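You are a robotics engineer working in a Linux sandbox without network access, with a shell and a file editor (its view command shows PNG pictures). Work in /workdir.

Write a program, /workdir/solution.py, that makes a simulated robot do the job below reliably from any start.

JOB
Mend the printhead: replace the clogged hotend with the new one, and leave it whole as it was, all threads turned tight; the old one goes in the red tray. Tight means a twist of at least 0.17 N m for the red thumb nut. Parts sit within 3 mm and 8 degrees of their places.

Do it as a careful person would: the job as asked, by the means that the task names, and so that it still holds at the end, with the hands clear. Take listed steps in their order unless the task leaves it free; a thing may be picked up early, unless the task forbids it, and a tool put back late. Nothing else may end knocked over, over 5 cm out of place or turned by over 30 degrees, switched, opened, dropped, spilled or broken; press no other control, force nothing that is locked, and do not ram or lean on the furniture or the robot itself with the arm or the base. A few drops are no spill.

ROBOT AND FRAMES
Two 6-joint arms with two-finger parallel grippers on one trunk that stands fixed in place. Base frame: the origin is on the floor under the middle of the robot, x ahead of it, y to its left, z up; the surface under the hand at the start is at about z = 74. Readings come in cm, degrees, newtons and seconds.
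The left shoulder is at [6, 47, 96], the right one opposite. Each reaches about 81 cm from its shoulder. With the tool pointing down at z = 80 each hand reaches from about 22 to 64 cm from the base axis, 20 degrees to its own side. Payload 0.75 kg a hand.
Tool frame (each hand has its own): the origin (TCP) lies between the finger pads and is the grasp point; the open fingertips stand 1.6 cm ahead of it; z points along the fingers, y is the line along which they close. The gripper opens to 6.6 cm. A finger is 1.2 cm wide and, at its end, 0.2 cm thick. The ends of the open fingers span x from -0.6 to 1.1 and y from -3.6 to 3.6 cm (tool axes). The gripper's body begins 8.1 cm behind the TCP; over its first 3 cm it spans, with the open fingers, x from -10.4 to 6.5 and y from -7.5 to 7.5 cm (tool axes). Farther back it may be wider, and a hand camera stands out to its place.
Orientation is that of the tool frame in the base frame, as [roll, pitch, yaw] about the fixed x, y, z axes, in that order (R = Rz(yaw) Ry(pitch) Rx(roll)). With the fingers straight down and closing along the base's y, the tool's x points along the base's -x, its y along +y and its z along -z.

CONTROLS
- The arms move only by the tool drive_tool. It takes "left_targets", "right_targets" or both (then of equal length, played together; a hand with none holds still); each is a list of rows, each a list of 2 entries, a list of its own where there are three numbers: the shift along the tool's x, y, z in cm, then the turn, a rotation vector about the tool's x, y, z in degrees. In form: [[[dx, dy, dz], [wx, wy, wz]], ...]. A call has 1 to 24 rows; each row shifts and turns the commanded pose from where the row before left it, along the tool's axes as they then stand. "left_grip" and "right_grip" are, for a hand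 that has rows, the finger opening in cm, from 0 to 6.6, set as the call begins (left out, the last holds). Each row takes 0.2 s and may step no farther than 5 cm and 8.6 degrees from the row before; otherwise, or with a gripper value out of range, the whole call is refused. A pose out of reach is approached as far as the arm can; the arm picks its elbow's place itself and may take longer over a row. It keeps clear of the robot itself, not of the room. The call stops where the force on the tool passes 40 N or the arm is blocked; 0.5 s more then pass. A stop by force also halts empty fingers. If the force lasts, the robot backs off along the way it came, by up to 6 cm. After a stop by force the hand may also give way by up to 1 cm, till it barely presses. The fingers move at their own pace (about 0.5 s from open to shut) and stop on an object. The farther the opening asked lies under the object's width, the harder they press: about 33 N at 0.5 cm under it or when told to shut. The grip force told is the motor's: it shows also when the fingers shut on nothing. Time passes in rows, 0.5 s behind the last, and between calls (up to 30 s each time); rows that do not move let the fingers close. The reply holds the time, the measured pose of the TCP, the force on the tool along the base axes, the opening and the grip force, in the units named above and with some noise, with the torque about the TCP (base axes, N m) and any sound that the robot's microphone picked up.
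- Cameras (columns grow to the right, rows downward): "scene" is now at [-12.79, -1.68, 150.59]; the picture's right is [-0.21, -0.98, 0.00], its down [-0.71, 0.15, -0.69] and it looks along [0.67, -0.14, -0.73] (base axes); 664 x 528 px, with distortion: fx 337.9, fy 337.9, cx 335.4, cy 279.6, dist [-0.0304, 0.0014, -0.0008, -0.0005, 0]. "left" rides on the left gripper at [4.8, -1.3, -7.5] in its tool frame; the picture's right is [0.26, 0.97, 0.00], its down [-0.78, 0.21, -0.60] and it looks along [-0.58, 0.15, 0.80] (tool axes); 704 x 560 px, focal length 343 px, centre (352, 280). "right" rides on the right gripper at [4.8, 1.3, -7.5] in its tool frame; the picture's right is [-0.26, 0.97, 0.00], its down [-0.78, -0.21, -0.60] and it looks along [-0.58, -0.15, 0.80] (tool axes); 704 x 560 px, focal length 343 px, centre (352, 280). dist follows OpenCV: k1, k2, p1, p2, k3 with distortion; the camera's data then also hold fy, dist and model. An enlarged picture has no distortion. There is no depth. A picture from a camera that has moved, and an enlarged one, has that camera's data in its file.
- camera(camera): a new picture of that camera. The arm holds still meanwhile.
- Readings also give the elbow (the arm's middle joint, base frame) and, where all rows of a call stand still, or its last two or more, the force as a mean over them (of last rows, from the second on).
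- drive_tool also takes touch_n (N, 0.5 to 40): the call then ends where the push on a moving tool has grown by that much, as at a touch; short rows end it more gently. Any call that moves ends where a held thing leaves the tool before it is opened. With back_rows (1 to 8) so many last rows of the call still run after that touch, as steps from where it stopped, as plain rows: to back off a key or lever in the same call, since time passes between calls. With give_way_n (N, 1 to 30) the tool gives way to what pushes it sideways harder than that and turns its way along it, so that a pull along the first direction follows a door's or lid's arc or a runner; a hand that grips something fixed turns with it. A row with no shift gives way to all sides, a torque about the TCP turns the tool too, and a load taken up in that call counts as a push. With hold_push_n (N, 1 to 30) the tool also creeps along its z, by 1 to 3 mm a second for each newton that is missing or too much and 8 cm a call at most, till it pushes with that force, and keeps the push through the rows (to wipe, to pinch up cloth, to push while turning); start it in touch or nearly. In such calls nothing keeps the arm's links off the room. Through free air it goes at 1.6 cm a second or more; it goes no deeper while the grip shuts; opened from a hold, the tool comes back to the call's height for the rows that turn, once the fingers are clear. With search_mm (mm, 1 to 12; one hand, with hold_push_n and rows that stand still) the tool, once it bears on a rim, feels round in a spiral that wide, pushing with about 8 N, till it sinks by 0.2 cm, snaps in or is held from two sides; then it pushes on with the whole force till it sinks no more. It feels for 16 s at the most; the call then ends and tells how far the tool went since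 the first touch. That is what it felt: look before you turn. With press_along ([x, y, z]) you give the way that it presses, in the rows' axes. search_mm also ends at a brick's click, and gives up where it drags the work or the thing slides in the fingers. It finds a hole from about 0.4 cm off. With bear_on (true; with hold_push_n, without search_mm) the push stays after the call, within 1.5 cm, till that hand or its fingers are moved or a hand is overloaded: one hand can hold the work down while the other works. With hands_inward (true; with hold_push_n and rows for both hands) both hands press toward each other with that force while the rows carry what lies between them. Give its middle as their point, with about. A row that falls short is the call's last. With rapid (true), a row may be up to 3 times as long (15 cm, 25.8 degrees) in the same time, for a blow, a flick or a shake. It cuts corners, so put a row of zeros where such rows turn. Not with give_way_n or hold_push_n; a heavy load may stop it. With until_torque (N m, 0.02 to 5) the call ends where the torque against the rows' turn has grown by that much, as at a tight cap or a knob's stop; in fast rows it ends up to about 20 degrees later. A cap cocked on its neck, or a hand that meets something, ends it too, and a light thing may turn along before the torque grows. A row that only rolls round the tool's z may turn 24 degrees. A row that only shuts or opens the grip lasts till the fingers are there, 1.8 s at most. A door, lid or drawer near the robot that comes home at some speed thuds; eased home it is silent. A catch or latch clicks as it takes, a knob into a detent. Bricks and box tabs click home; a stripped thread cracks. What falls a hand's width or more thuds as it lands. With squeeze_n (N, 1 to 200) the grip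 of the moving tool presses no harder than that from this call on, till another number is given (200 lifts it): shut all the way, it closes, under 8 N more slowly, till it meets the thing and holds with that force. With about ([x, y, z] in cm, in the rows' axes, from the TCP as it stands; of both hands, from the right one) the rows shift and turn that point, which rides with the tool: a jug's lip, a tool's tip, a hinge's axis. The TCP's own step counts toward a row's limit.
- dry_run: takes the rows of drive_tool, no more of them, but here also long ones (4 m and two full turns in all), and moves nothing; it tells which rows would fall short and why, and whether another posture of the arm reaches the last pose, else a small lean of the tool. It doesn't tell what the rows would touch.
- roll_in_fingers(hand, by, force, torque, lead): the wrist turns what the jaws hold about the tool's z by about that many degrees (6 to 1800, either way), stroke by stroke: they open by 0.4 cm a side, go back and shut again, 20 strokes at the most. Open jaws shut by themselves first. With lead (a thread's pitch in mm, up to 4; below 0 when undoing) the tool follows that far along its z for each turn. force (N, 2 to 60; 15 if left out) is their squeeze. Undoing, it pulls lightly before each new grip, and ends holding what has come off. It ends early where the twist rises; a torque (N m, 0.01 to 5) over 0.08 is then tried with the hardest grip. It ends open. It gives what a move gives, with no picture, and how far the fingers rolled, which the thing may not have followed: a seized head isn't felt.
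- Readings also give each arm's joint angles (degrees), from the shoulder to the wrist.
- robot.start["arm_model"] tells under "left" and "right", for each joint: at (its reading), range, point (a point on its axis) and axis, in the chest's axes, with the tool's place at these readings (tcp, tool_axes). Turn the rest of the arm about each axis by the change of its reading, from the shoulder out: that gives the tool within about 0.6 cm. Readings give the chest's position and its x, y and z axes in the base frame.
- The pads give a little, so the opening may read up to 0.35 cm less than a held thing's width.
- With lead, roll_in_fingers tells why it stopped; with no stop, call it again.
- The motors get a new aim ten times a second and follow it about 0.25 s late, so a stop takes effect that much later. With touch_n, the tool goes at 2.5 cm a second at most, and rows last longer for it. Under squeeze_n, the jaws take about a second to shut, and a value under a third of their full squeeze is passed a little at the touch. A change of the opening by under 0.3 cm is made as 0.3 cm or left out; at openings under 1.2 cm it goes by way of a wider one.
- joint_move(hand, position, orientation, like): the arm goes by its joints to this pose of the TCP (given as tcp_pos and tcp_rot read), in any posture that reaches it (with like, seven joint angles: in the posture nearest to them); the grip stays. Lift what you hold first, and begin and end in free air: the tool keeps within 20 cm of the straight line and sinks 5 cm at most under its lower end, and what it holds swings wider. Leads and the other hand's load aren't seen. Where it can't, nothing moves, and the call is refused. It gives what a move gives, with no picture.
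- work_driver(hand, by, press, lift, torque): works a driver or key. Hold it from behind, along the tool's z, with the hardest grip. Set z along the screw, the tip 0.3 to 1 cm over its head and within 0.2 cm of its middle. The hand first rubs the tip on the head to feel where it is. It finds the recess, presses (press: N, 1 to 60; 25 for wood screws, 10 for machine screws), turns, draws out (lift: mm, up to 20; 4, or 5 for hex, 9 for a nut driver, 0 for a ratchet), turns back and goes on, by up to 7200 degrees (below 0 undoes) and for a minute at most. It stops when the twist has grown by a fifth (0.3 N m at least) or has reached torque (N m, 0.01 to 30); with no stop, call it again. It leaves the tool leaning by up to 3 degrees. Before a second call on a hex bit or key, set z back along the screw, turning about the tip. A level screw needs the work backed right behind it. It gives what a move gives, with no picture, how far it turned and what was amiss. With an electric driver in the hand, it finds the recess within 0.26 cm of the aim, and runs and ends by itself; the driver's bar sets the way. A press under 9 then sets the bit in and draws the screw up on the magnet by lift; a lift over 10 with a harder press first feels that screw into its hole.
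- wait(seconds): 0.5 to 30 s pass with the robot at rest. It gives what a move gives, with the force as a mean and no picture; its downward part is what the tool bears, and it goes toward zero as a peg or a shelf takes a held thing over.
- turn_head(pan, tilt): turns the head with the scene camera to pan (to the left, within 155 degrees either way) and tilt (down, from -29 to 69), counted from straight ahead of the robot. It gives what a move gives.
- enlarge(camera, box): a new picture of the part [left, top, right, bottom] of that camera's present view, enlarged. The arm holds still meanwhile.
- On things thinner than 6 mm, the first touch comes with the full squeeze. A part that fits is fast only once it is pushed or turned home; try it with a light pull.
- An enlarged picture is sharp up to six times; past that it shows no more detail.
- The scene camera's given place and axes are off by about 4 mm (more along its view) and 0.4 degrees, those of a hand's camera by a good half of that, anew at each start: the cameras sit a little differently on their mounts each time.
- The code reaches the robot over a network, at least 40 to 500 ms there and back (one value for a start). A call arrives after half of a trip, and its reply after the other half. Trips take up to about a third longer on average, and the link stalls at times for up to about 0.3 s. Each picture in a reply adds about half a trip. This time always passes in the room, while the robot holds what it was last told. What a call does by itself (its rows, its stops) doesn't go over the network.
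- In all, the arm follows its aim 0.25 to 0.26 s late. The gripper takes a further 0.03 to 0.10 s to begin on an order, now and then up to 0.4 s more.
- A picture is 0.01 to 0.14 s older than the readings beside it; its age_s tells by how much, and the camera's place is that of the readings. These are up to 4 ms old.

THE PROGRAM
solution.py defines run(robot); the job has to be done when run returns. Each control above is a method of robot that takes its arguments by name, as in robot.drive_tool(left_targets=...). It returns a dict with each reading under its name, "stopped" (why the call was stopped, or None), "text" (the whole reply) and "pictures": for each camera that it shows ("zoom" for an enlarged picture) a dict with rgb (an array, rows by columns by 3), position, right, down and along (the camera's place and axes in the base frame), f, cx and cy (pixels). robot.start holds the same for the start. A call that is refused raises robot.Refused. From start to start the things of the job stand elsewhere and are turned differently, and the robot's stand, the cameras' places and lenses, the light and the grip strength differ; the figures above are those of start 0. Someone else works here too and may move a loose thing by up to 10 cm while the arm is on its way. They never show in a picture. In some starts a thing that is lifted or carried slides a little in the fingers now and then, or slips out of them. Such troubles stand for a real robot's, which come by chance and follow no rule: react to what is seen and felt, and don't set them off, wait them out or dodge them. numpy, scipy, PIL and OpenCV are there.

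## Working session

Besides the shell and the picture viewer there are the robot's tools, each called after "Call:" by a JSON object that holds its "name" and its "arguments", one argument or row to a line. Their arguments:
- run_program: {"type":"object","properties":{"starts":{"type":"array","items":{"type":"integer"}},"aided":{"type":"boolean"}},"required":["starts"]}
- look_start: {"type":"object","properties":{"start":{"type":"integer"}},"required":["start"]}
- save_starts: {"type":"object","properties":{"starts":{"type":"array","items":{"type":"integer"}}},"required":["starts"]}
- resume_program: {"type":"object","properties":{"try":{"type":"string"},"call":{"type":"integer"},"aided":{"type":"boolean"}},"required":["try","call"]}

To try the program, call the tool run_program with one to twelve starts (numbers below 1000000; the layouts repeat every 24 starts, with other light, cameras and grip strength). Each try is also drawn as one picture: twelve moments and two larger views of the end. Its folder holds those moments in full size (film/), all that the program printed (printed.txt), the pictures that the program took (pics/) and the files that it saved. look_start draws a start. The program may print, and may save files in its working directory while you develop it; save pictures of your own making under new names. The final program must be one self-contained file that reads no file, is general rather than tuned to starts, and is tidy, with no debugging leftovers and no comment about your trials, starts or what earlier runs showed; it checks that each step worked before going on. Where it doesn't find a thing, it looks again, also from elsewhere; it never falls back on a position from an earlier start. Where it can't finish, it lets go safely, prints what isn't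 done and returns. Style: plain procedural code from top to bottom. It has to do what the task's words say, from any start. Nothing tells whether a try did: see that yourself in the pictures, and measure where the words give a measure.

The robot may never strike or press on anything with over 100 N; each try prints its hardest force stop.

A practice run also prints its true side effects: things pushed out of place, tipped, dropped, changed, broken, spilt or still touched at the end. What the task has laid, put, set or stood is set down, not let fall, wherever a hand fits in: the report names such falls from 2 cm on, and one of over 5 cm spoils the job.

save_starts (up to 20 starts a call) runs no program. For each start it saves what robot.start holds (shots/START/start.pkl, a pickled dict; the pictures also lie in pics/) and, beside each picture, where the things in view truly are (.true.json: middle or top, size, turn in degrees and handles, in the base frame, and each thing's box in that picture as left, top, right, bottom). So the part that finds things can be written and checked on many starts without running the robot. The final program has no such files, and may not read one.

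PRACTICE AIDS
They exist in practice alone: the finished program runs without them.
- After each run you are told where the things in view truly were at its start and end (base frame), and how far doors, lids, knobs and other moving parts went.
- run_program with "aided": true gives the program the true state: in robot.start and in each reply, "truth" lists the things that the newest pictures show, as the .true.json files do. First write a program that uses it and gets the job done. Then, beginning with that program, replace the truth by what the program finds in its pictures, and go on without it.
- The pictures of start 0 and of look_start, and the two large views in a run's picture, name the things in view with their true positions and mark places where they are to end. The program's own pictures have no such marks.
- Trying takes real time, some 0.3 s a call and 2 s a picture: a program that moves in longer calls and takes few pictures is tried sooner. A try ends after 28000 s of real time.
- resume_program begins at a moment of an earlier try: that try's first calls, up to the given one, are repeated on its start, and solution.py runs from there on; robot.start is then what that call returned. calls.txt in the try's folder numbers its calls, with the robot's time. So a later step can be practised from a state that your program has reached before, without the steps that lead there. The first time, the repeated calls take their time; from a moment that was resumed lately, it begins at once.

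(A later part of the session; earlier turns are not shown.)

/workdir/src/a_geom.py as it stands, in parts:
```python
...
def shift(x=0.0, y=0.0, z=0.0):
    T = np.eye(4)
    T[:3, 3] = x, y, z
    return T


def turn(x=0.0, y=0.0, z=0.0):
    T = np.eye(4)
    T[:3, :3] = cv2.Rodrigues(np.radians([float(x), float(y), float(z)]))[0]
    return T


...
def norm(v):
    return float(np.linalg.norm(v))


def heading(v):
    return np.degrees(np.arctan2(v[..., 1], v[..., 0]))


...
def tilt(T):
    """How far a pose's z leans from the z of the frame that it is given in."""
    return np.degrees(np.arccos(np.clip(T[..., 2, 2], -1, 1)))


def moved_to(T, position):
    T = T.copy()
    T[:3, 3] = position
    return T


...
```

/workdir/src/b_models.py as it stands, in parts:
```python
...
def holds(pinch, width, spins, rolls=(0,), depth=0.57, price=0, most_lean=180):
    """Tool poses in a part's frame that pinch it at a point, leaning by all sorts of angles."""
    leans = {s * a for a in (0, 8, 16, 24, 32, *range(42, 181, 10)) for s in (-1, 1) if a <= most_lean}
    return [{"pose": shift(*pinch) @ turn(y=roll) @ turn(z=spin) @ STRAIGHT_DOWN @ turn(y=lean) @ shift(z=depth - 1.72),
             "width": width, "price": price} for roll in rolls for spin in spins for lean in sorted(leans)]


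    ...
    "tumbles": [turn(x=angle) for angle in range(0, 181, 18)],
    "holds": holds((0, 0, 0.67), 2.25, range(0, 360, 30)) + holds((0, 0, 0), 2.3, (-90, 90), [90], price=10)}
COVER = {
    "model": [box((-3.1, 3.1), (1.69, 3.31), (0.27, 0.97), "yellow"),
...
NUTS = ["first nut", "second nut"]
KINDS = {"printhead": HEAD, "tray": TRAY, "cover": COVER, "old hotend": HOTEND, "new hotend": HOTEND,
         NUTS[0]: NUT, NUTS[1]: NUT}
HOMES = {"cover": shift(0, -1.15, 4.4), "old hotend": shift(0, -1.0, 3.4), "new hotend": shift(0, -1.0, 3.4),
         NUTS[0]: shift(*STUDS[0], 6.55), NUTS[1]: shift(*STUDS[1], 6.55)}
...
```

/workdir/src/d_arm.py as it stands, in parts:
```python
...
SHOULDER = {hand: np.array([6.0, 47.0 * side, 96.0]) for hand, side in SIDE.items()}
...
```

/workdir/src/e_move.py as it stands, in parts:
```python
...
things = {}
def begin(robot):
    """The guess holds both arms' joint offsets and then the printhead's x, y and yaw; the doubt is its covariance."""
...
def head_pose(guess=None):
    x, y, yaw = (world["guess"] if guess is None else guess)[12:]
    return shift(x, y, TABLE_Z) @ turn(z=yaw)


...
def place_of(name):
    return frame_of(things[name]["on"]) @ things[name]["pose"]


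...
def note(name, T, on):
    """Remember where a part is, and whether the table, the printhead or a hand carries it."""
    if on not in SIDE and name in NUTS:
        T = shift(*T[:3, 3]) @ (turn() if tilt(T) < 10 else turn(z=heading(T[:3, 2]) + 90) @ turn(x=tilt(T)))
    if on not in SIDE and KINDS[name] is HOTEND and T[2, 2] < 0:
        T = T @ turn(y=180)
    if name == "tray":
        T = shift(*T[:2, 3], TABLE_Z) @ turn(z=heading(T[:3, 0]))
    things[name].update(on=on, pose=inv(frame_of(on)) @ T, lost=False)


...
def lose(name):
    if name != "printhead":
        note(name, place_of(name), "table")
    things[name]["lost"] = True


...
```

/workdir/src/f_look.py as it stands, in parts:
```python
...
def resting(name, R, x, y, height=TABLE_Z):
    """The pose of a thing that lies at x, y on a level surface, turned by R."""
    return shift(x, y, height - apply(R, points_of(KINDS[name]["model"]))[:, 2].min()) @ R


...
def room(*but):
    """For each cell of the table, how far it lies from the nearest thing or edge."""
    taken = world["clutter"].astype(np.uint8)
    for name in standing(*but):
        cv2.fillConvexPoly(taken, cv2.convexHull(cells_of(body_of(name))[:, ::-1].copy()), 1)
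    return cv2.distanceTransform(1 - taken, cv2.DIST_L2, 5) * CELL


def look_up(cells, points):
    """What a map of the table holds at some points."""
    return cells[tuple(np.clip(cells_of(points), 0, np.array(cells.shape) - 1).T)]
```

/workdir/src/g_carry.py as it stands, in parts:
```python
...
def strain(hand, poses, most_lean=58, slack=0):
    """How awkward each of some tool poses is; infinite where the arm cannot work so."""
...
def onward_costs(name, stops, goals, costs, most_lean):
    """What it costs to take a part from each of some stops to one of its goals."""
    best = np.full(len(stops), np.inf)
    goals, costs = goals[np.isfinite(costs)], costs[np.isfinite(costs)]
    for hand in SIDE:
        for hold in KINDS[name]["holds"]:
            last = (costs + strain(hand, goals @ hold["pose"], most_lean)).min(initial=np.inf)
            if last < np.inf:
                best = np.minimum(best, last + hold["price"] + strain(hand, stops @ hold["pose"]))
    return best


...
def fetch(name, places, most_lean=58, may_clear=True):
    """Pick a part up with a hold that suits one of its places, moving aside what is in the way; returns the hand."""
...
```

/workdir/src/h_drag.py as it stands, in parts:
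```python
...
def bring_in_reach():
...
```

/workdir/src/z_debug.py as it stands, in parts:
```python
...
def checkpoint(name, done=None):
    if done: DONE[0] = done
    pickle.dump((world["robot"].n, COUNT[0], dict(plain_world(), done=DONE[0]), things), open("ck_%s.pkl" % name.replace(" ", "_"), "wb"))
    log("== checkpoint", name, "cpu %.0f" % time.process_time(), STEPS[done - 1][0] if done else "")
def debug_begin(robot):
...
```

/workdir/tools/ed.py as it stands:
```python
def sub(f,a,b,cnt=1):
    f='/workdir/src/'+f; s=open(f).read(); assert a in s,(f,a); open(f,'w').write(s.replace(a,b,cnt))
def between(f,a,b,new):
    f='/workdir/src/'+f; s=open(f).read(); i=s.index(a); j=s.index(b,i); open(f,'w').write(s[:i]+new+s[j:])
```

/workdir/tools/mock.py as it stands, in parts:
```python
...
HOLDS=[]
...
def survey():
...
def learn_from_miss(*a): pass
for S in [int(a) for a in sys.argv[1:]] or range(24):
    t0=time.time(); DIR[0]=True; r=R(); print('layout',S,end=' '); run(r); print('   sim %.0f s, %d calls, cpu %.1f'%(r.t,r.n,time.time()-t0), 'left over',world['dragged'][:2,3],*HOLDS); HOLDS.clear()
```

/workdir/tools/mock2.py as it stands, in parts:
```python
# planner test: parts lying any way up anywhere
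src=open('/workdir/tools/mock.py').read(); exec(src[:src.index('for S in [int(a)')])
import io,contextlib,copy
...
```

View /workdir/runs/037_start76/film.png

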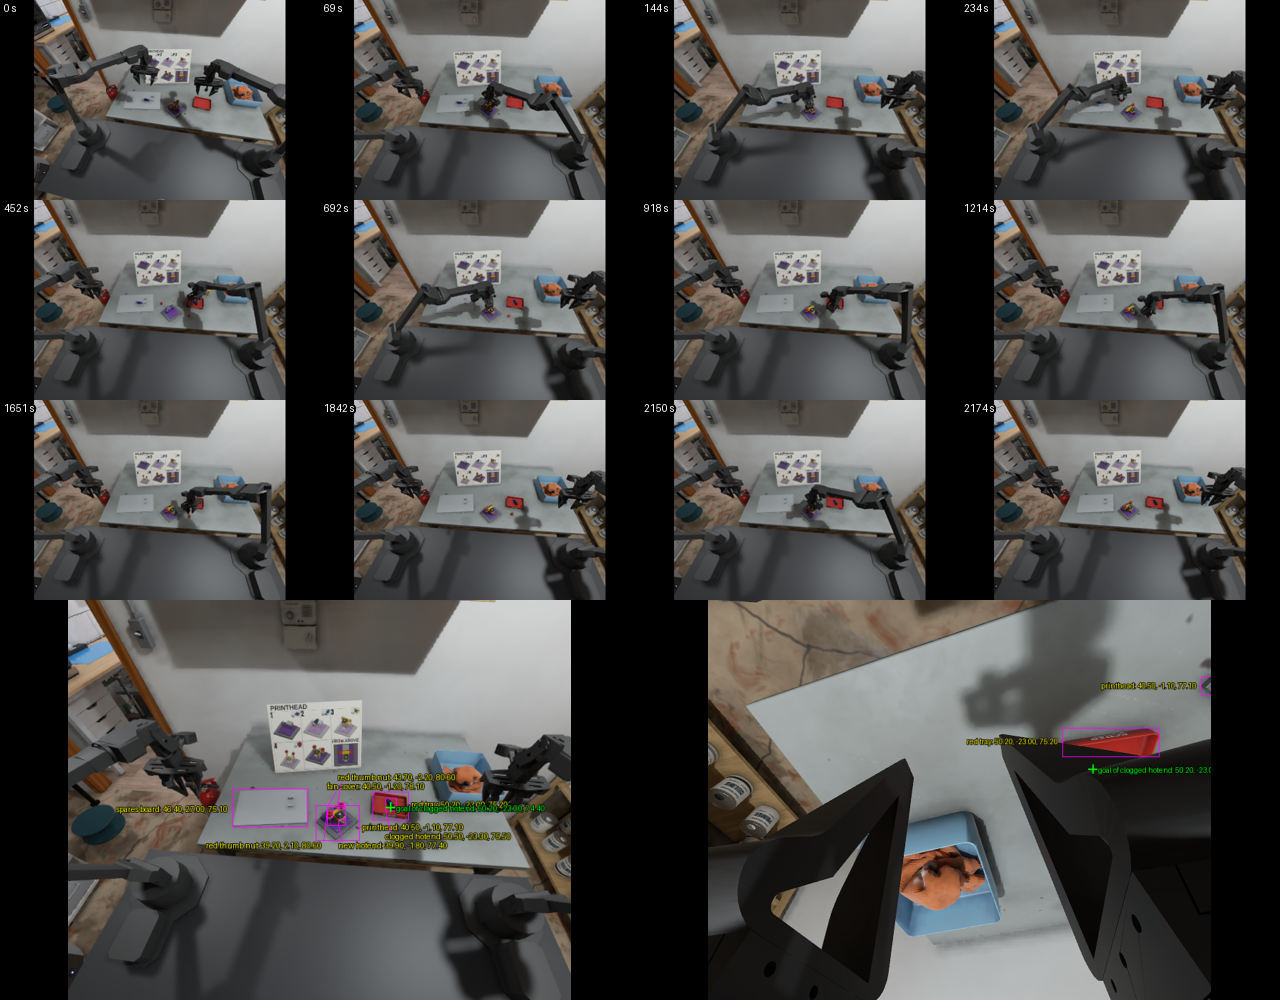

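```bash
cd /workdir && python3 - <<'E'
import glob,cv2,numpy as np,re
calls=[l.split() for l in open('runs/037_start76/calls.txt') if re.match(r'\d',l)]
pc=[c for c in calls if c[3] in('enlarge','camera')]
fs=sorted(glob.glob('runs/037_start76/pics/*.png')); print(len(pc),len(fs),fs[:5],fs[-2:])
fs=fs[len(fs)-len(pc):]
sel=[k for k,c in enumerate(pc) if 775<float(c[1])][:28]+[len(pc)-4,len(pc)-3]
ims=[]
for k in sel:
    im=cv2.resize(cv2.imread(fs[k]),(210,167),interpolation=cv2.INTER_AREA); cv2.putText(im,'%s %s'%(pc[k][0],pc[k][1]),(3,14),0,0.45,(0,255,255)); ims.append(im)
cv2.imwrite('view/a.png',np.vstack([np.hstack(ims[i:i+6]) for i in range(0,30,6)]))
E
```

```text
265 268 ['runs/037_start76/pics/000_left.png', 'runs/037_start76/pics/000_right.png', 'runs/037_start76/pics/000_scene.png', 'runs/037_start76/pics/003_zoom.png', 'runs/037_start76/pics/007_scene.png'] ['runs/037_start76/pics/990_zoom.png', 'runs/037_start76/pics/999_zoom.png']
```

View /workdir/view/a.png

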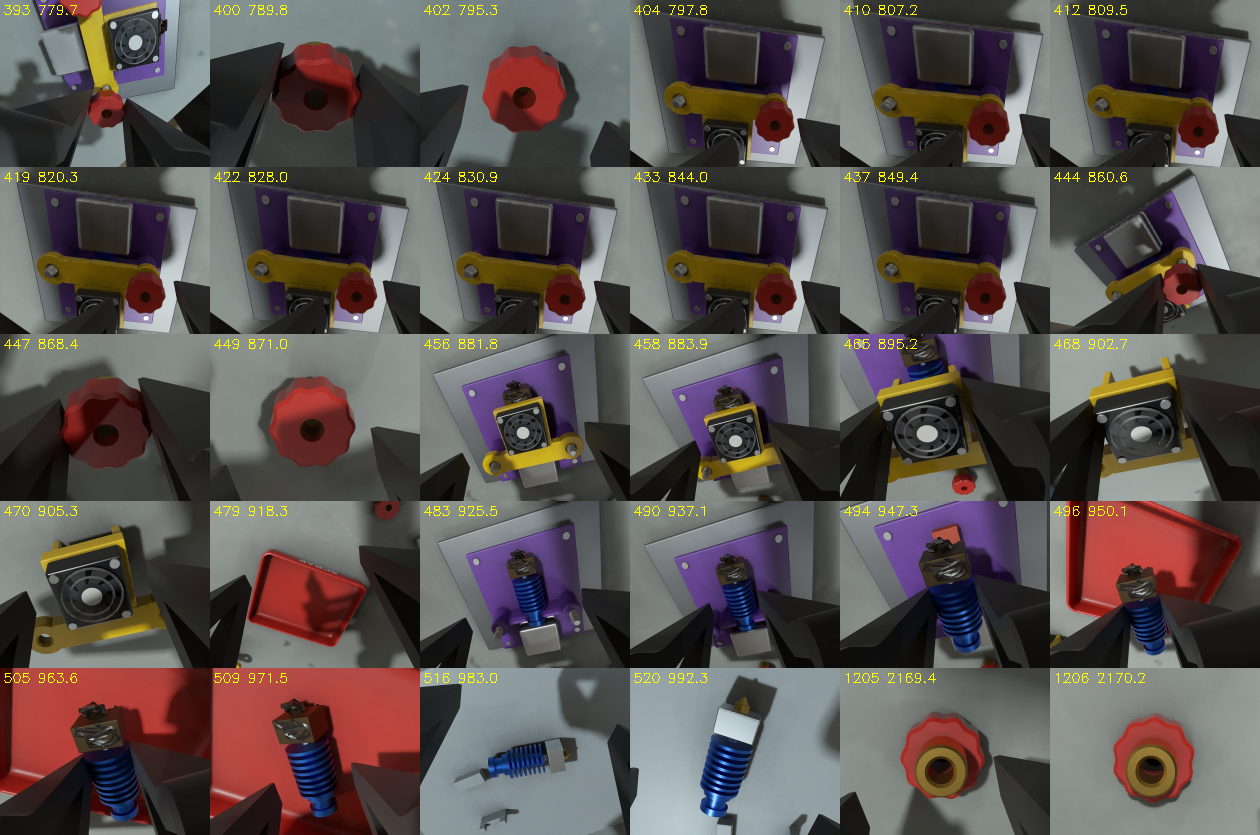

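```bash
cd /workdir && cat > tools/fm.py <<'E'
# fm.py RUN FROMCALL TOCALL STEP : montage of a final-build run's pics
import glob,cv2,numpy as np,re,sys,os
run,a,b,st=sys.argv[1],*map(int,sys.argv[2:5])
fs=sorted(glob.glob('/workdir/runs/%s/pics/*_zoom.png'%run),key=lambda f:int(os.path.basename(f).split('_')[0]))
fs=[f for f in fs if a<=int(os.path.basename(f).split('_')[0])<=b][::st][:36]
ims=[]
for f in fs:
    im=cv2.resize(cv2.imread(f),(200,159),interpolation=cv2.INTER_AREA); cv2.putText(im,os.path.basename(f).split('_')[0],(3,14),0,0.45,(0,255,255)); ims.append(im)
ims+=[ims[0]*0]*(-len(ims)%6)
cv2.imwrite('/workdir/view/a.png',np.vstack([np.hstack(ims[i:i+6]) for i in range(0,len(ims),6)]))
E
python3 tools/fm.py 037_start76 385 700 1
```

```text
(no output)
```

View /workdir/view/a.png

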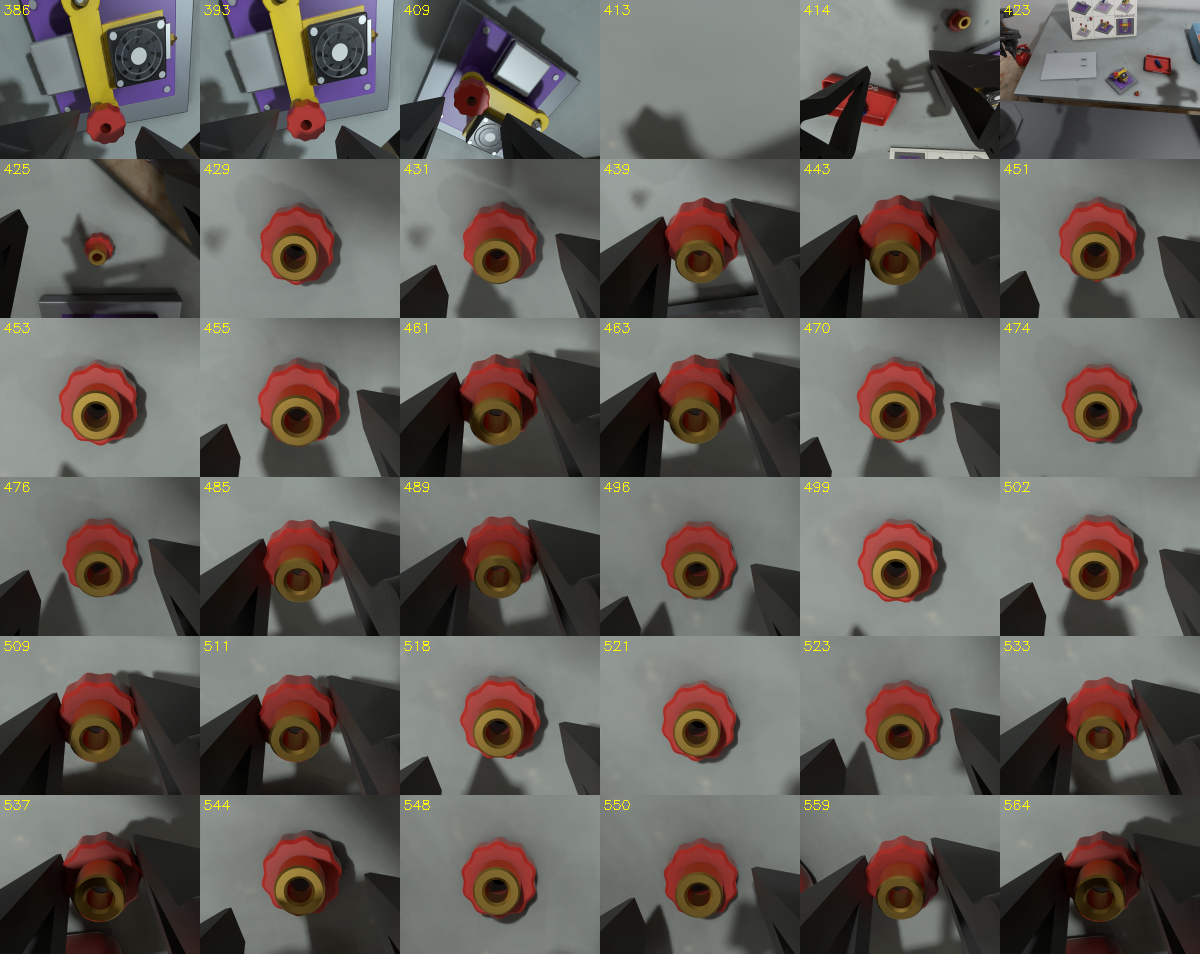

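```bash
cd /workdir; cat > tools/mock3.py <<'E'
# mock3.py NAME N [rest index]: relays needed by fetch for parts lying anyhow, with measuring noise
import sys
A=sys.argv[1:]; src=open('/workdir/tools/mock.py').read(); exec(src[:src.index('for S in [int')])
rng=np.random.default_rng(1); name=A[0]; _see=see
def see(hand,*names):
    _see(hand,*names)
    if name in names and things[name]['on']=='table':
        T=place_of(name); up=T[2,:3]; r=max(KINDS[name]['rests'],key=lambda R:R[2,:3]@up if name not in NUTS else -abs(tilt(R)-tilt(T)))
        want=r[2,:3] if name not in NUTS else np.r_[up[:2]/(norm(up[:2])+1e-9)*norm(r[2,:2]),r[2,2]]
        R=moved_to(T,0)@turn(*Rotation.align_vectors([up],[want])[0].as_rotvec(degrees=True))
        note(name,resting(name,R,*T[:2,3])@shift(*rng.normal(0,0.05,3))@turn(*rng.normal(0,1.2,3)),'table')
def find(n): things[n]['lost']=False
for i in range(int(A[1])):
    S=int(rng.integers(24)); r=R(); begin(r); survey(); bring_in_reach()
    for n in list(HOMES):
        if n!=name and (n in NUTS or n=='old hotend' or (n=='cover' and name not in NUTS)): lose(n)
    k=int(A[2]) if len(A)>2 else int(rng.integers(len(KINDS[name]['rests'])))
    while True:
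        p=head_pose()[:2,3]+rng.uniform(-20,20,2)
        if look_up(room(name),p)>KINDS[name]['size']+0.5 and min(norm(p-s[:2]) for s in SHOULDER.values())<62: break
    note(name,resting(name,turn(z=rng.uniform(0,360))@KINDS[name]['rests'][k],*p),'table'); see('left',name); HOLDS.clear(); t0=time.time()
    try: fetch(name,home_places,3 if name in NUTS else 58); res='ok'
    except Mishap as e: res=str(e)
    print(S,p.round(),'rest',k,res,'cpu %.0f'%(time.time()-t0),*[h[4:] for h in HOLDS],flush=True)
E
timeout 500 python3 tools/mock3.py "second nut" 3 3 2>&1 | grep -v drag | cut -c1-220
```

```text
    short right [ 69.4   71.88  30.67 -23.21 106.41 -39.79] [30.77 -2.56 77.19]
    short right [ 69.4   71.88  30.67 -23.21 106.41 -39.79] [30.77 -2.56 77.19]
    short right [ 69.2   71.09  33.14 -23.21 104.79 -39.28] [30.9  -2.88 76.76]
    short right [ 69.    70.46  35.32 -23.1  103.3  -38.84] [30.98 -3.19 76.31]
11 [36. -3.] rest 3 ok cpu 25 r5/8 r6/8 r9/8 r9/8 r8/8 r8/8 r9/8 r37/52 r46/42 l0/0
    short right [48.37 70.63 24.12  5.03 84.26 34.29] [44.91 -0.61 77.96]
    short right [48.15 71.41 22.63  5.6  85.19 41.23] [44.94 -0.62 77.93]
    short right [47.93 72.3  20.93  6.17 86.22 48.19] [44.98 -0.63 77.91]
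    short right [47.71 73.37 18.87  6.73 87.43 55.18] [45.01 -0.64 77.88]
    short right [47.49 74.84 15.99  7.3  89.04 62.23] [45.05 -0.64 77.86]
    short right [47.28 77.25 11.23  7.87 91.6  69.43] [45.06 -0.68 77.83]
    short right [47.06 77.3  11.23  8.44 91.76 76.31] [45.04 -0.75 77.8 ]
    short right [46.84 77.36 11.23  9.01 91.93 83.18] [45.02 -0.81 77.78]
    short right [46.84 77.36 11.23  9.01 91.93 83.18] [45.02 -0.81 77.78]
    short right [46.92 77.87 11.23  9.01 91.41 83.18] [44.96 -0.75 77.23]
    short right [47.01 78.38 11.23  9.01 90.89 83.18] [44.91 -0.68 76.69]
    short right [47.09 78.89 11.23  9.01 90.37 83.18] [44.84 -0.62 76.15]
    short right [47.17 79.4  11.23  9.01 89.86 83.18] [44.78 -0.57 75.61]
    short right [47.17 79.4  11.23  9.01 89.86 83.18] [44.78 -0.57 75.61]
    short right [47.17 79.4  11.23  9.01 89.86 83.18] [44.78 -0.57 75.61]
    short right [47.17 79.4  11.23  9.01 89.86 83.18] [44.78 -0.57 75.61]
    short right [47.17 79.4  11.23  9.01 89.86 83.18] [44.78 -0.57 75.61]
    short right [47.17 79.4  11.23  9.01 89.86 83.18] [44.78 -0.57 75.61]
    short right [47.17 79.4  11.23  9.01 89.86 83.18] [44.78 -0.57 75.61]
    short right [47.17 78.33 12.45  9.01 89.71 83.18] [44.78 -0.57 76.11]
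    short right [47.17 77.92 12.32  9.01 90.24 83.18] [44.78 -0.57 76.61]
    short right [47.17 77.92 12.32  9.01 90.24 83.18] [44.78 -0.57 76.61]
    short right [47.17 77.92 11.23  9.01 91.3  83.18] [44.78 -0.57 77.18]
    short right [47.17 77.42 11.23  9.01 91.82 83.46] [44.77 -0.58 77.71]
    short right [47.17 76.9  11.23  9.01 92.33 83.55] [44.76 -0.59 78.26]
    short right [47.17 76.38 11.23  9.01 92.84 83.65] [44.75 -0.61 78.81]
    short right [47.17 76.38 11.23  9.01 92.84 83.65] [44.75 -0.61 78.81]
12 [45. -0.] rest 3 ok cpu 12 r8/8 r9/8 r38/52 r9/8 r44/42 r40/52 l0/0
15 [43.  9.] rest 3 the second nut could not be taken the right way cpu 18 l8/8 l36/52 l37/52 l37/52 l37/52 l37/52 l36/52 l38/52 l36/52 l37/52
```

```bash
cd /workdir && cp -r src old/src_037 && python3 - <<'E'
exec(open('tools/ed.py').read())
sub('e_move.py','''        T = shift(*T[:3, 3]) @ (turn() if tilt(T) < 10 else turn(z=heading(T[:3, 2]) + 90) @ turn(x=tilt(T)))''','''        lying = turn(z=heading(T[:3, 2]) + 90) @ turn(x=tilt(T))
        T = moved_to(turn() if tilt(T) < 10 else turn(x=180) if tilt(T) > 170 else lying, T[:3, 3])''')
sub('b_models.py','''    "holds": holds((0, 0, 0.67), 2.25, range(0, 360, 30)) + holds((0, 0, 0), 2.3, (-90, 90), [90], price=10)}''','''    "holds": holds((0, 0, 0.67), 2.25, range(0, 360, 30)) + holds((0, 0, 0), 2.3, (-90, 90), [90], price=10)
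    + holds((0, 0, 0.45), 2.25, range(0, 360, 30), [180], depth=0.3, price=3, most_lean=62)}''')
sub('g_carry.py','''strain(hand, stops @ hold["pose"]))''','''strain(hand, stops @ hold["pose"], slack=-1))''')
sub('g_carry.py','''"""What it costs to take a part from each of some stops to one of its goals."""''','''"""What it costs to take a part from each of some stops to one of its goals, even if it lies a little askew."""''')
E
timeout 560 python3 tools/mock3.py "second nut" 10 3 2>&1 | grep -v drag | cut -c1-220 | tail -30
```

```text
    short right [ 31.06  75.46  11.23 -11.67 112.32  91.48] [ 54.15 -22.36  81.  ]
    short right [ 28.33  75.23  11.23  -5.48 112.9   90.17] [ 54.23 -23.    80.98]
    short right [ 25.58  75.18  11.23   0.75 113.08  88.83] [ 54.43 -23.55  80.98]
    short right [ 22.84  75.29  11.23   6.97 112.88  87.39] [ 54.74 -24.05  80.98]
    short right [ 20.12  75.58  11.23  13.17 112.32  85.79] [ 55.18 -24.5   80.99]
    short right [ 17.45  73.18  17.03  18.95 108.63  82.93] [ 55.67 -24.95  81.  ]
11 [36. -3.] rest 3 ok cpu 15 r8/8 r8/8 r8/8 r42/48 r45/42 l0/0
12 [38.  4.] rest 3 ok cpu 2 r38/52 r47/42 l0/0
5 [58. 17.] rest 3 ok cpu 6 l8/8 l38/52 l47/42 l0/0
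14 [ 31. -19.] rest 3 ok cpu 2 r38/52 r38/52 r0/0
9 [35.  1.] rest 3 ok cpu 2 r38/52 l46/42 l0/0
1 [29. -5.] rest 3 ok cpu 3 r38/52 r9/10 l40/32 l0/0
8 [51. 14.] rest 3 ok cpu 24 l0/0 l0/0 l8/8 l8/8 l8/8 l38/52 l9/10 l29/42 r0/0
19 [36. 13.] rest 3 ok cpu 7 l8/8 l38/52 r8/10 r41/32 l0/0
19 [32. 27.] rest 3 ok cpu 2 l38/52 l38/52 l0/0
10 [43. -8.] rest 3 ok cpu 7 r8/8 r38/52 r8/10 r39/32 l0/0
```

```bash
cd /workdir && (timeout 570 python3 tools/mock.py > /tmp/m0.txt 2>&1 &) ; (timeout 280 python3 tools/mock3.py cover 14;  timeout 130 python3 tools/mock3.py "first nut" 8 1; timeout 150 python3 tools/mock3.py "new hotend" 10) 2>&1 | grep -v -E "drag|short" | cut -c1-150; grep -c mended /tmp/m0.txt; grep -E "Trying|Stopped|short|Error" /tmp/m0.txt | head -5; grep -o "old.*new" /tmp/m0.txt | tr '\n' ';'
```

```text
11 [31. 19.] rest 5 ok cpu 1 l4/14 l51/24
7 [57. 16.] rest 5 ok cpu 1 l3/14 l15/14 l14/14 l52/24
18 [56. 14.] rest 3 ok cpu 3 l9/10 l31/30 l52/42
15 [ 30. -14.] rest 2 ok cpu 0 r21/17 r30/24
12 [37. -2.] rest 4 ok cpu 2 r48/40 r22/17 l32/24
13 [43.  6.] rest 10 ok cpu 0 l19/32 l0/0
11 [29. -4.] rest 6 ok cpu 1 r53/24 l2/0
6 [ 33. -10.] rest 4 ok cpu 0 r39/50 l50/42
2 [57. 31.] rest 5 ok cpu 0 l27/30 r51/42
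8 [50. 13.] rest 9 ok cpu 0 l18/32
14 [33. 10.] rest 6 ok cpu 1 l51/24 l7/8
1 [47. 14.] rest 0 ok cpu 0 l1/0
21 [62. 26.] rest 2 ok cpu 0 l48/42
6 [57. 14.] rest 10 ok cpu 0 l14/12 l27/24
11 [36. -3.] rest 1 ok cpu 2 r1/0 l29/42 l0/0
12 [62. 24.] rest 1 ok cpu 0 l38/32 l0/0
3 [51. 15.] rest 1 ok cpu 0 l19/52 l0/0
9 [49. 17.] rest 1 ok cpu 0 l31/42 l0/0
16 [50. 11.] rest 1 ok cpu 2 l2/0 l39/32 l0/0
18 [54. 26.] rest 1 ok cpu 0 l19/52 l0/0
1 [29. -5.] rest 1 ok cpu 2 r2/0 r38/32 l0/0
15 [45.  2.] rest 1 ok cpu 2 l10/10 l39/32 l0/0
11 [36. -3.] rest 3 ok cpu 0 l9/18
8 [49. 12.] rest 0 ok cpu 0 l1/0
10 [ 39. -11.] rest 6 ok cpu 5 r30/28 r30/29 r30/29 l18/11
6 [45. -5.] rest 0 ok cpu 0 l20/19
19 [33. 26.] rest 2 ok cpu 0 l9/9
7 [51. 15.] rest 6 ok cpu 2 l30/29 l10/18
0 [35.  3.] rest 1 ok cpu 0 l9/8
6 [37. -6.] rest 0 ok cpu 0 l9/12
18 [55. 23.] rest 0 ok cpu 0 l3/0
4 [32. 16.] rest 0 ok cpu 0 l0/2
0
```

```bash
cd /workdir && cat /tmp/m0.txt | tail -40; ls; ls tools; ps aux | grep mock | head
```

```text
__pycache__
exp
old
pics
runs
shots
solution.py
src
start0
tools
view
ba0.py
ba1.py
build.sh
ckpic.py
creep.py
drop.sh
ed.py
final.sh
fing.py
fm.py
kin.py
lg.sh
lib0.py
lint.py
list.py
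loc.py
loc2.py
mock.py
mock2.py
mock3.py
mont.py
mv.py
ov.py
reach.py
reg.py
s1.py
show.py
sum.sh
t1.py
t2.py
t3.py
t4.py
t5.py
t6.py
t7.py
top.py
top2.py
tr.py
vis.py
wb.py
wbc.py
agent     3376  0.0  0.0   7696  3220 ?        S    22:10   0:00 timeout 570 python3 tools/mock.py
agent     3423  0.0  0.0   4320  2584 ?        S    22:11   0:00 grep mock
```

```bash
cd /workdir && diff -r old/src_037 src; cat tools/final.sh; cat tools/mock.py | head -120
```

```text
diff -r old/src_037/b_models.py src/b_models.py
112c112,113
<     "holds": holds((0, 0, 0.67), 2.25, range(0, 360, 30)) + holds((0, 0, 0), 2.3, (-90, 90), [90], price=10)}
---
>     "holds": holds((0, 0, 0.67), 2.25, range(0, 360, 30)) + holds((0, 0, 0), 2.3, (-90, 90), [90], price=10)
>     + holds((0, 0, 0.45), 2.25, range(0, 360, 30), [180], depth=0.3, price=3, most_lean=62)}
diff -r old/src_037/e_move.py src/e_move.py
75c75,76
<         T = shift(*T[:3, 3]) @ (turn() if tilt(T) < 10 else turn(z=heading(T[:3, 2]) + 90) @ turn(x=tilt(T)))
---
>         lying = turn(z=heading(T[:3, 2]) + 90) @ turn(x=tilt(T))
>         T = moved_to(turn() if tilt(T) < 10 else turn(x=180) if tilt(T) > 170 else lying, T[:3, 3])
diff -r old/src_037/g_carry.py src/g_carry.py
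92c92
<     """What it costs to take a part from each of some stops to one of its goals."""
---
>     """What it costs to take a part from each of some stops to one of its goals, even if it lies a little askew."""
99c99
<                 best = np.minimum(best, last + hold["price"] + strain(hand, stops @ hold["pose"]))
---
>                 best = np.minimum(best, last + hold["price"] + strain(hand, stops @ hold["pose"], slack=-1))
#!/bin/bash
cd /workdir; cat src/[a-y]_*.py | grep -v '# dbg$' > solution.py; python3 -m py_compile solution.py; python3 tools/lint.py solution.py
# kinematic dry run of the planner on the layouts (no vision, no physics)
exec(open('/workdir/tools/vis.py').read())
import time,os
V=os.environ.get('V')
_log=log
def log(*a):
    if a[0] in ('drag','short','refused') or (V and a[0]=='hold') or V=='2': _log('   ',*a)
    if a[0]=='hold': HOLDS.append('%s:%s%.0f/%.0f'%(a[1][:3],a[2][0],a[6],a[7]))
def debug_reply(*a): pass
def debug_move(*a): pass
def checkpoint(*a): pass
def debug_begin(r): return r,0
HOLDS=[]
class R:
    class Refused(Exception): pass
    def __init__(s):
        s.T={h:shift(30,15*SIDE[h],104)@STRAIGHT_DOWN for h in SIDE}; s.gap={h:6.6 for h in SIDE}; s.t=0; s.n=0
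        s.start=dict(s.reply(),pictures={h:{} for h in SIDE})
    def reply(s):
        r={'stopped':None,'text':''}
        for h in SIDE:
            r[h+'_tcp_pos']=s.T[h][:3,3]; r[h+'_tcp_rot']=Rotation.from_matrix(s.T[h][:3,:3]).as_euler('xyz',degrees=True)
            r[h+'_joint angles']=np.insert(joints_for(h,s.T[h]),2,0); r[h+'_finger_gap']=s.gap[h]; r[h+'_torque']=[0,0,0]
        return r
    def drive_tool(s,**k):
        s.n+=1
        for h in SIDE:
            if h+'_targets' in k:
                rows=k[h+'_targets']; s.t+=0.7+0.2*len(rows)
                for a,w in rows:
                    if norm(a)>5 or (norm(w)>8.6 and (norm(w)>24 or norm(w[:2])>1e-3 or norm(a)>1e-3)): log('refused',a,w); raise s.Refused('row')
                    s.T[h]=nudge(s.T[h],np.r_[a,w]); q=joints_for(h,s.T[h])
                    if norm(gap_between(forward(h,q),s.T[h])[:3])>0.05 or q[1]>70 or abs(q[3])>175 or not -105<q[4]<126 or abs(q[5])>175: log('short',h,q,s.T[h][:3,3])
                if h+'_grip' in k: s.gap[h]=k[h+'_grip'] or world[h]['width']
        return s.reply()
def check_grip(*a): pass
def see(hand,*names):
    for n in names:
        things[n]['rough']=False
        if n in HOMES and norm(miss_of(n)[:2])<0.3 and -1<miss_of(n)[2]<0: note(n,shift(z=-miss_of(n)[2])@place_of(n),things[n]['on'])
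        if n in HOMES and things[n]['on']=='table' and body_of(n)[:,2].min()<74.1: note(n,shift(z=0.45)@place_of(n),'table')
def look(*a): return None
def measure(*a): return True
def calibrate_mount(h): return True
def comes_off(hand,name):
    note(name,place_of(name),hand if DIR[0] else 'printhead'); return DIR[0]
def turn_till_tight(*a): return True
DIR=[True]
_start=start_nut
def start_nut(name):
    DIR[0]=False; h=_start(name); note(name,head_pose()@HOMES[name],'printhead'); return h
def survey():
    for h in SIDE: park(h)
    tr={t['name']:t for t in truth_of(S) if 'centre' in t}
    world['guess'][12:]=*tr['printhead']['centre'][:2],tr['printhead']['yaw']; things['printhead']['lost']=False
    note('tray',shift(*tr['red tray']['centre'][:2],74)@turn(z=tr['red tray']['yaw']),'table')
    note('new hotend',shift(*tr['new hotend']['centre'])@turn(z=tr['new hotend']['yaw']),'table')
    f=glob.glob('/workdir/runs/013_start%d/p002.pkl'%S)
    if f: map_table(load(f[0],False)[1])
    else:
        c=np.zeros(GRID.shape[:2],np.uint8); b=tr['spares board']
        cv2.fillConvexPoly(c,cv2.convexHull(cells_of(apply(shift(*b['centre'])@turn(z=b['yaw']),corners_of((-b['size'][0]/2,b['size'][0]/2),(-b['size'][1]/2,b['size'][1]/2),[0])))[:,::-1].copy()),1)
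        c[GRID[...,0]<head_pose()[0,3]-18]=1; c[GRID[...,0]<24]=1
        world['clutter']=c>0; world['to_speck']=np.full(c.shape,9.); world['edge']=max(24,head_pose()[0,3]-18)
STEPS[:3]=[("survey",survey)]; STEPS.pop()
PLAY=PLAY*0
def learn_from_miss(*a): pass
for S in [int(a) for a in sys.argv[1:]] or range(24):
    t0=time.time(); DIR[0]=True; r=R(); print('layout',S,end=' '); run(r); print('   sim %.0f s, %d calls, cpu %.1f'%(r.t,r.n,time.time()-t0), 'left over',world['dragged'][:2,3],*HOLDS); HOLDS.clear()
```

```bash
cd /workdir && wc src/*; cat src/a_geom.py src/b_models.py
```

```text
   79   231  1715 src/a_geom.py
  143  1156  8366 src/b_models.py
  170  1265  9648 src/c_vision.py
   30   219  1707 src/d_arm.py
  260  1398 11219 src/e_move.py
  426  2811 21528 src/f_look.py
  368  2118 17176 src/g_carry.py
   87   463  3857 src/h_drag.py
  171   804  6775 src/i_nuts.py
   93   412  3678 src/j_job.py
   62   413  3632 src/z_debug.py
 1889 11290 89301 total
"""Swap the clogged hotend of a printhead for the new one.

Lengths are in cm, angles in degrees; poses are 4 x 4 matrices.  The arms' readings are too rough for
this job, so every part is measured in the hand camera by fitting a small solid model to its edges.
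"""
import cv2
import numpy as np
from scipy.spatial import ConvexHull
from scipy.spatial.distance import cdist
from scipy.spatial.transform import Rotation

TABLE_Z = 74.0


class Mishap(Exception):
    """Something went wrong that is worth another try."""


class GiveUp(Exception):
    """A step cannot be done."""


# ---------------------------------------------------------------- poses

def shift(x=0.0, y=0.0, z=0.0):
    T = np.eye(4)
    T[:3, 3] = x, y, z
    return T


def turn(x=0.0, y=0.0, z=0.0):
    T = np.eye(4)
    T[:3, :3] = cv2.Rodrigues(np.radians([float(x), float(y), float(z)]))[0]
    return T


def inv(T):
    return np.linalg.inv(T)


def apply(T, points):
    return np.asarray(points, float) @ T[:3, :3].T + T[:3, 3]


def norm(v):
    return float(np.linalg.norm(v))


def heading(v):
    return np.degrees(np.arctan2(v[..., 1], v[..., 0]))


def wrap(angle):
    return (angle + 180) % 360 - 180


def tilt(T):
    """How far a pose's z leans from the z of the frame that it is given in."""
    return np.degrees(np.arccos(np.clip(T[..., 2, 2], -1, 1)))


def moved_to(T, position):
    T = T.copy()
    T[:3, 3] = position
    return T


def nudge(T, step):
    return T @ shift(*step[:3]) @ turn(*step[3:])


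def gap_between(A, B):
    """The step that nudges pose A onto pose B."""
    D = inv(A) @ B
    return np.r_[D[:3, 3], Rotation.from_matrix(D[:3, :3]).as_rotvec(degrees=True)]


STRAIGHT_DOWN = turn(y=180)


# ---------------------------------------------------------------- solid models

def solid(points, paint):
    """A convex solid: its planes, and its edges with the two planes that meet in each."""
    points = np.asarray(points, float)
    hull = ConvexHull(points)
    eq = hull.equations
    edges = [np.r_[points[np.delete(corners, k)].ravel(), eq[i], eq[j]]
             for i, (corners, others) in enumerate(zip(hull.simplices, hull.neighbors))
             for k, j in enumerate(others) if j > i and eq[i, :3] @ eq[j, :3] < 0.9999]
    middle = (points.min(0) + points.max(0)) / 2
    return {"paint": paint, "planes": np.unique(eq.round(5), axis=0), "edges": np.array(edges), "points": points,
            "middle": middle, "radius": np.linalg.norm(points - middle, axis=1).max()}


def corners_of(xs, ys, zs):
    return np.array([(x, y, z) for x in xs for y in ys for z in zs], float)


def box(xs, ys, zs, paint):
    return solid(corners_of(xs, ys, zs), paint)


def post(x, y, zs, radius, paint, sides=24):
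    """A cylinder along z."""
    r = radius * 2 / (1 + np.cos(np.pi / sides))
    return solid([(x + r * np.cos(t), y + r * np.sin(t), z)
                  for t in np.arange(sides) * 2 * np.pi / sides for z in zs], paint)


def roller(ys, radius, paint, sides=24):
    """A cylinder round the y axis."""
    return solid(post(0, 0, ys, radius, paint, sides)["points"][:, [0, 2, 1]], paint)


def points_of(model):
    return np.concatenate([part["points"] for part in model])


def finger_model(gap):
    """Both fingers in the tool's frame; only their ends are exact."""
    end = np.r_[corners_of((0.87, -0.14), (0.04, 0.14), [1.72]), corners_of((1.48, -1.44), (0.39, 2.3), [-2])]
    root = [(x, y, z) for x, z in ((1.6, -1.9), (-1.55, -1.9), (2.9, -3.9), (3.2, -6.5), (-3, -6.5))
            for y in (0.3, 3.2)]
    return [solid([(x, side * (gap / 2 + y), z) for x, y, z in points], paint)
            for side in (-1, 1) for points, paint in ((end, "finger"), (root, "unsure"))]


def gripper_points(gap):
    """Points all over the open fingers and the front of the gripper's body."""
    ends = [np.linspace(tip, top, 9) for tip, top in zip(corners_of((-0.2, 0.35, 0.9), (0, 0.15), [1.72]),
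                                                         corners_of((-1.5, 0, 1.5), (0.4, 2.3), [-2]))]
    finger = np.concatenate(ends + [corners_of((-2, 0, 2), (0.4, 3), (-3, -4.5, -6))]) + [0, gap / 2, 0]
    front = corners_of(np.linspace(-10.4, 6.5, 11), np.linspace(-7.5, 7.5, 10), [-8.1])
    return np.r_[finger, finger * [1, -1, 1], front]


def touches(model, points, margin):
    return any(((points @ part["planes"][:, :3].T + part["planes"][:, 3]).max(1) < margin).any() for part in model)


def holds(pinch, width, spins, rolls=(0,), depth=0.57, price=0, most_lean=180):
    """Tool poses in a part's frame that pinch it at a point, leaning by all sorts of angles."""
    leans = {s * a for a in (0, 8, 16, 24, 32, *range(42, 181, 10)) for s in (-1, 1) if a <= most_lean}
    return [{"pose": shift(*pinch) @ turn(y=roll) @ turn(z=spin) @ STRAIGHT_DOWN @ turn(y=lean) @ shift(z=depth - 1.72),
             "width": width, "price": price} for roll in rolls for spin in spins for lean in sorted(leans)]


def hotend_holds(roll):
    """Holds for a hotend that is rolled by some angle; only shallow ones can lean far to its side."""
    return (holds((0, 0, 0), 2.1, (-90, 90), np.array([0, -9, 9, -18, 18]) - roll, most_lean=52)
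            + holds((0, 0, 0), 2.1, (-90, 90), np.array([-30, 30]) - roll, 0.25, 4, most_lean=32))


def tray_ring(inset, z):
    """The tray's outline with its rounded corners, at some height and drawn in by some amount."""
    return np.array([(6.1 * x + (0.88 - inset) * np.cos(t), 4.6 * y + (0.88 - inset) * np.sin(t), z)
                     for k, (x, y) in enumerate(((1, 1), (-1, 1), (-1, -1), (1, -1)))
                     for t in np.radians([0, 45, 90]) + k * np.pi / 2])


def lying_on(*sides):
    """Turns that bring each of some directions in a part's frame downward."""
    return [turn(*Rotation.align_vectors([[0, 0, -1]], [side])[0].as_rotvec(degrees=True)) for side in sides]


# A kind of thing has a model, a main paint, a rough radius (size) and how exact its model is (within); the ways in
# which it rests on a table, those in which it may lie after a fall onto something (tumbles), and its holds.
# The printhead's frame lies on the table under its middle, with x along its two studs and the nozzle toward -y.
STUDS = [(-3.1, 1.35), (3.1, 1.35)]
HEAD = {
    "model": [box((-6.5, 6.5), (-5.8, 5.8), (0, 1.24), "base"),
              box((-4.38, 4.38), (-4.43, 5.54), (1.24, 1.75), "purple"),
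              box((-0.78, 0.78), (-3.31, -2.42), (1.75, 2.56), "red"),
              box((-1.7, 1.7), (2.15, 5.5), (1.75, 4.3), "unsure"),
              box((-2.6, 2.6), (1.15, 1.55), (1.75, 4.0), "unsure")]
    + [post(x, y, (1.88, 1.9), 0.257, "dot", 16) for x in (-3.695, 3.695) for y in (-3.747, 4.85)]
    + [post(x, y, (1.75, 4.65), 0.77, "purple") for x, y in STUDS]
    + [post(x, y, (4.65, 6.11), 0.29, "plain", 16) for x, y in STUDS],
    "paint": "purple", "size": 6.0, "within": 0.035, "rests": [turn()]}
TRAY_WALL = np.stack([tray_ring(0, 2.4), tray_ring(0.5, 2.4), tray_ring(0.25, 0), tray_ring(0.6, 0)], axis=1)
TRAY = {
    "model": [solid(np.r_[tray_ring(0.4, 0), tray_ring(0.4, 0.4)], "red")]
    + [solid(np.r_[TRAY_WALL[k - 1], TRAY_WALL[k]], "red") for k in range(len(TRAY_WALL))],
    "paint": "red", "size": 8.0, "within": 0.1, "rests": [turn()]}
NUT = {
    "model": [post(0, 0, (0.166, 1.15), 1.135, "red"), post(0, 0, (-1.15, 0.166), 0.7, "yellow"),
              post(0, 0, (1.14, 1.153), 0.328, "hole", 16)],
    "paint": "red", "size": 1.6, "within": 0.085, "rests": [turn(), turn(x=72), turn(x=90), turn(x=180)],
    "tumbles": [turn(x=angle) for angle in range(0, 181, 18)],
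    "holds": holds((0, 0, 0.67), 2.25, range(0, 360, 30)) + holds((0, 0, 0), 2.3, (-90, 90), [90], price=10)
    + holds((0, 0, 0.45), 2.25, range(0, 360, 30), [180], depth=0.3, price=3, most_lean=62)}
COVER = {
    "model": [box((-3.1, 3.1), (1.69, 3.31), (0.27, 0.97), "yellow"),
              box((-1.73, 1.73), (-1.59, 1.7), (0.225, 1.13), "yellow"),
              box((-1.485, 1.485), (-1.485, 1.485), (1.13, 1.93), "plain"), post(0, 0, (2.02, 2.04), 0.43, "dot")]
    + [post(3.1 * s, 2.5, (0.27, 0.97), 1.0, "yellow") for s in (-1, 1)]
    + [box((1.35 * s, 1.74 * s), (-0.87, 1.565), (-2.55, 0.225), "yellow") for s in (-1, 1)]
    + [post(x, y, (2.08, 2.1), 0.2, "dot", 12) for x in (-1.2, 1.2) for y in (-1.2, 1.2)],
    "paint": "yellow", "size": 4.5, "within": 0.035,
    "rests": [turn(x=angle) for angle in (0, -55, -92, -152, 180, 89, 76)]
    + lying_on((0.84, -0.53, -0.1), (-0.84, -0.53, -0.1), (0.77, 0, -0.64), (-0.77, 0, -0.64)),
    "tumbles": [turn(x=angle) @ turn(z=way) for angle in range(0, 181, 20)
                for way in np.linspace(0, 360, 1 + int(14 * np.sin(np.radians(angle))), endpoint=False)]}
COVER["holds"] = [hold for hold in holds((0, 0, 0), 3.47, (-90, 90)) + holds((0, 0, 1.95), 3.0, (0, 180), price=5)
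                  + [hold for x in (-3.1, 3.1) for hold in holds((x, 2.5, 0.62), 0.7, (-90, 90), [90], price=8)]
                  if not touches(COVER["model"], apply(hold["pose"], gripper_points(hold["width"] + 1)), 0.2)]
HOTEND = {
    "model": [roller((-0.97, 1.645), 1.09, "blue"), roller((1.645, 2.05), 0.8, "blue"),
              roller((2.05, 2.65), 0.6, "blue"), roller((2.65, 3.05), 0.8, "blue"),
              box((-0.98, 0.98), (-2.44, -1.32), (-0.8, 0.8), "plain"),
              roller((-3.04, -2.44), 0.42, "unsure", 8), roller((-1.32, -0.97), 0.5, "unsure", 8)],
    "paint": "blue", "size": 3.2, "within": 0.04, "rests": [turn(y=roll) for roll in (0, 17, -17, 30, -30, 90, -90)],
    "tumbles": [turn(x=pitch) for pitch in range(-75, 76, 15)],
    "holds": hotend_holds(0) + hotend_holds(90) + hotend_holds(-90)}
NUTS = ["first nut", "second nut"]
KINDS = {"printhead": HEAD, "tray": TRAY, "cover": COVER, "old hotend": HOTEND, "new hotend": HOTEND,
         NUTS[0]: NUT, NUTS[1]: NUT}
HOMES = {"cover": shift(0, -1.15, 4.4), "old hotend": shift(0, -1.0, 3.4), "new hotend": shift(0, -1.0, 3.4),
         NUTS[0]: shift(*STUDS[0], 6.55), NUTS[1]: shift(*STUDS[1], 6.55)}
THREAD_LENGTH, THREAD_PITCH = 0.6, 0.1
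```

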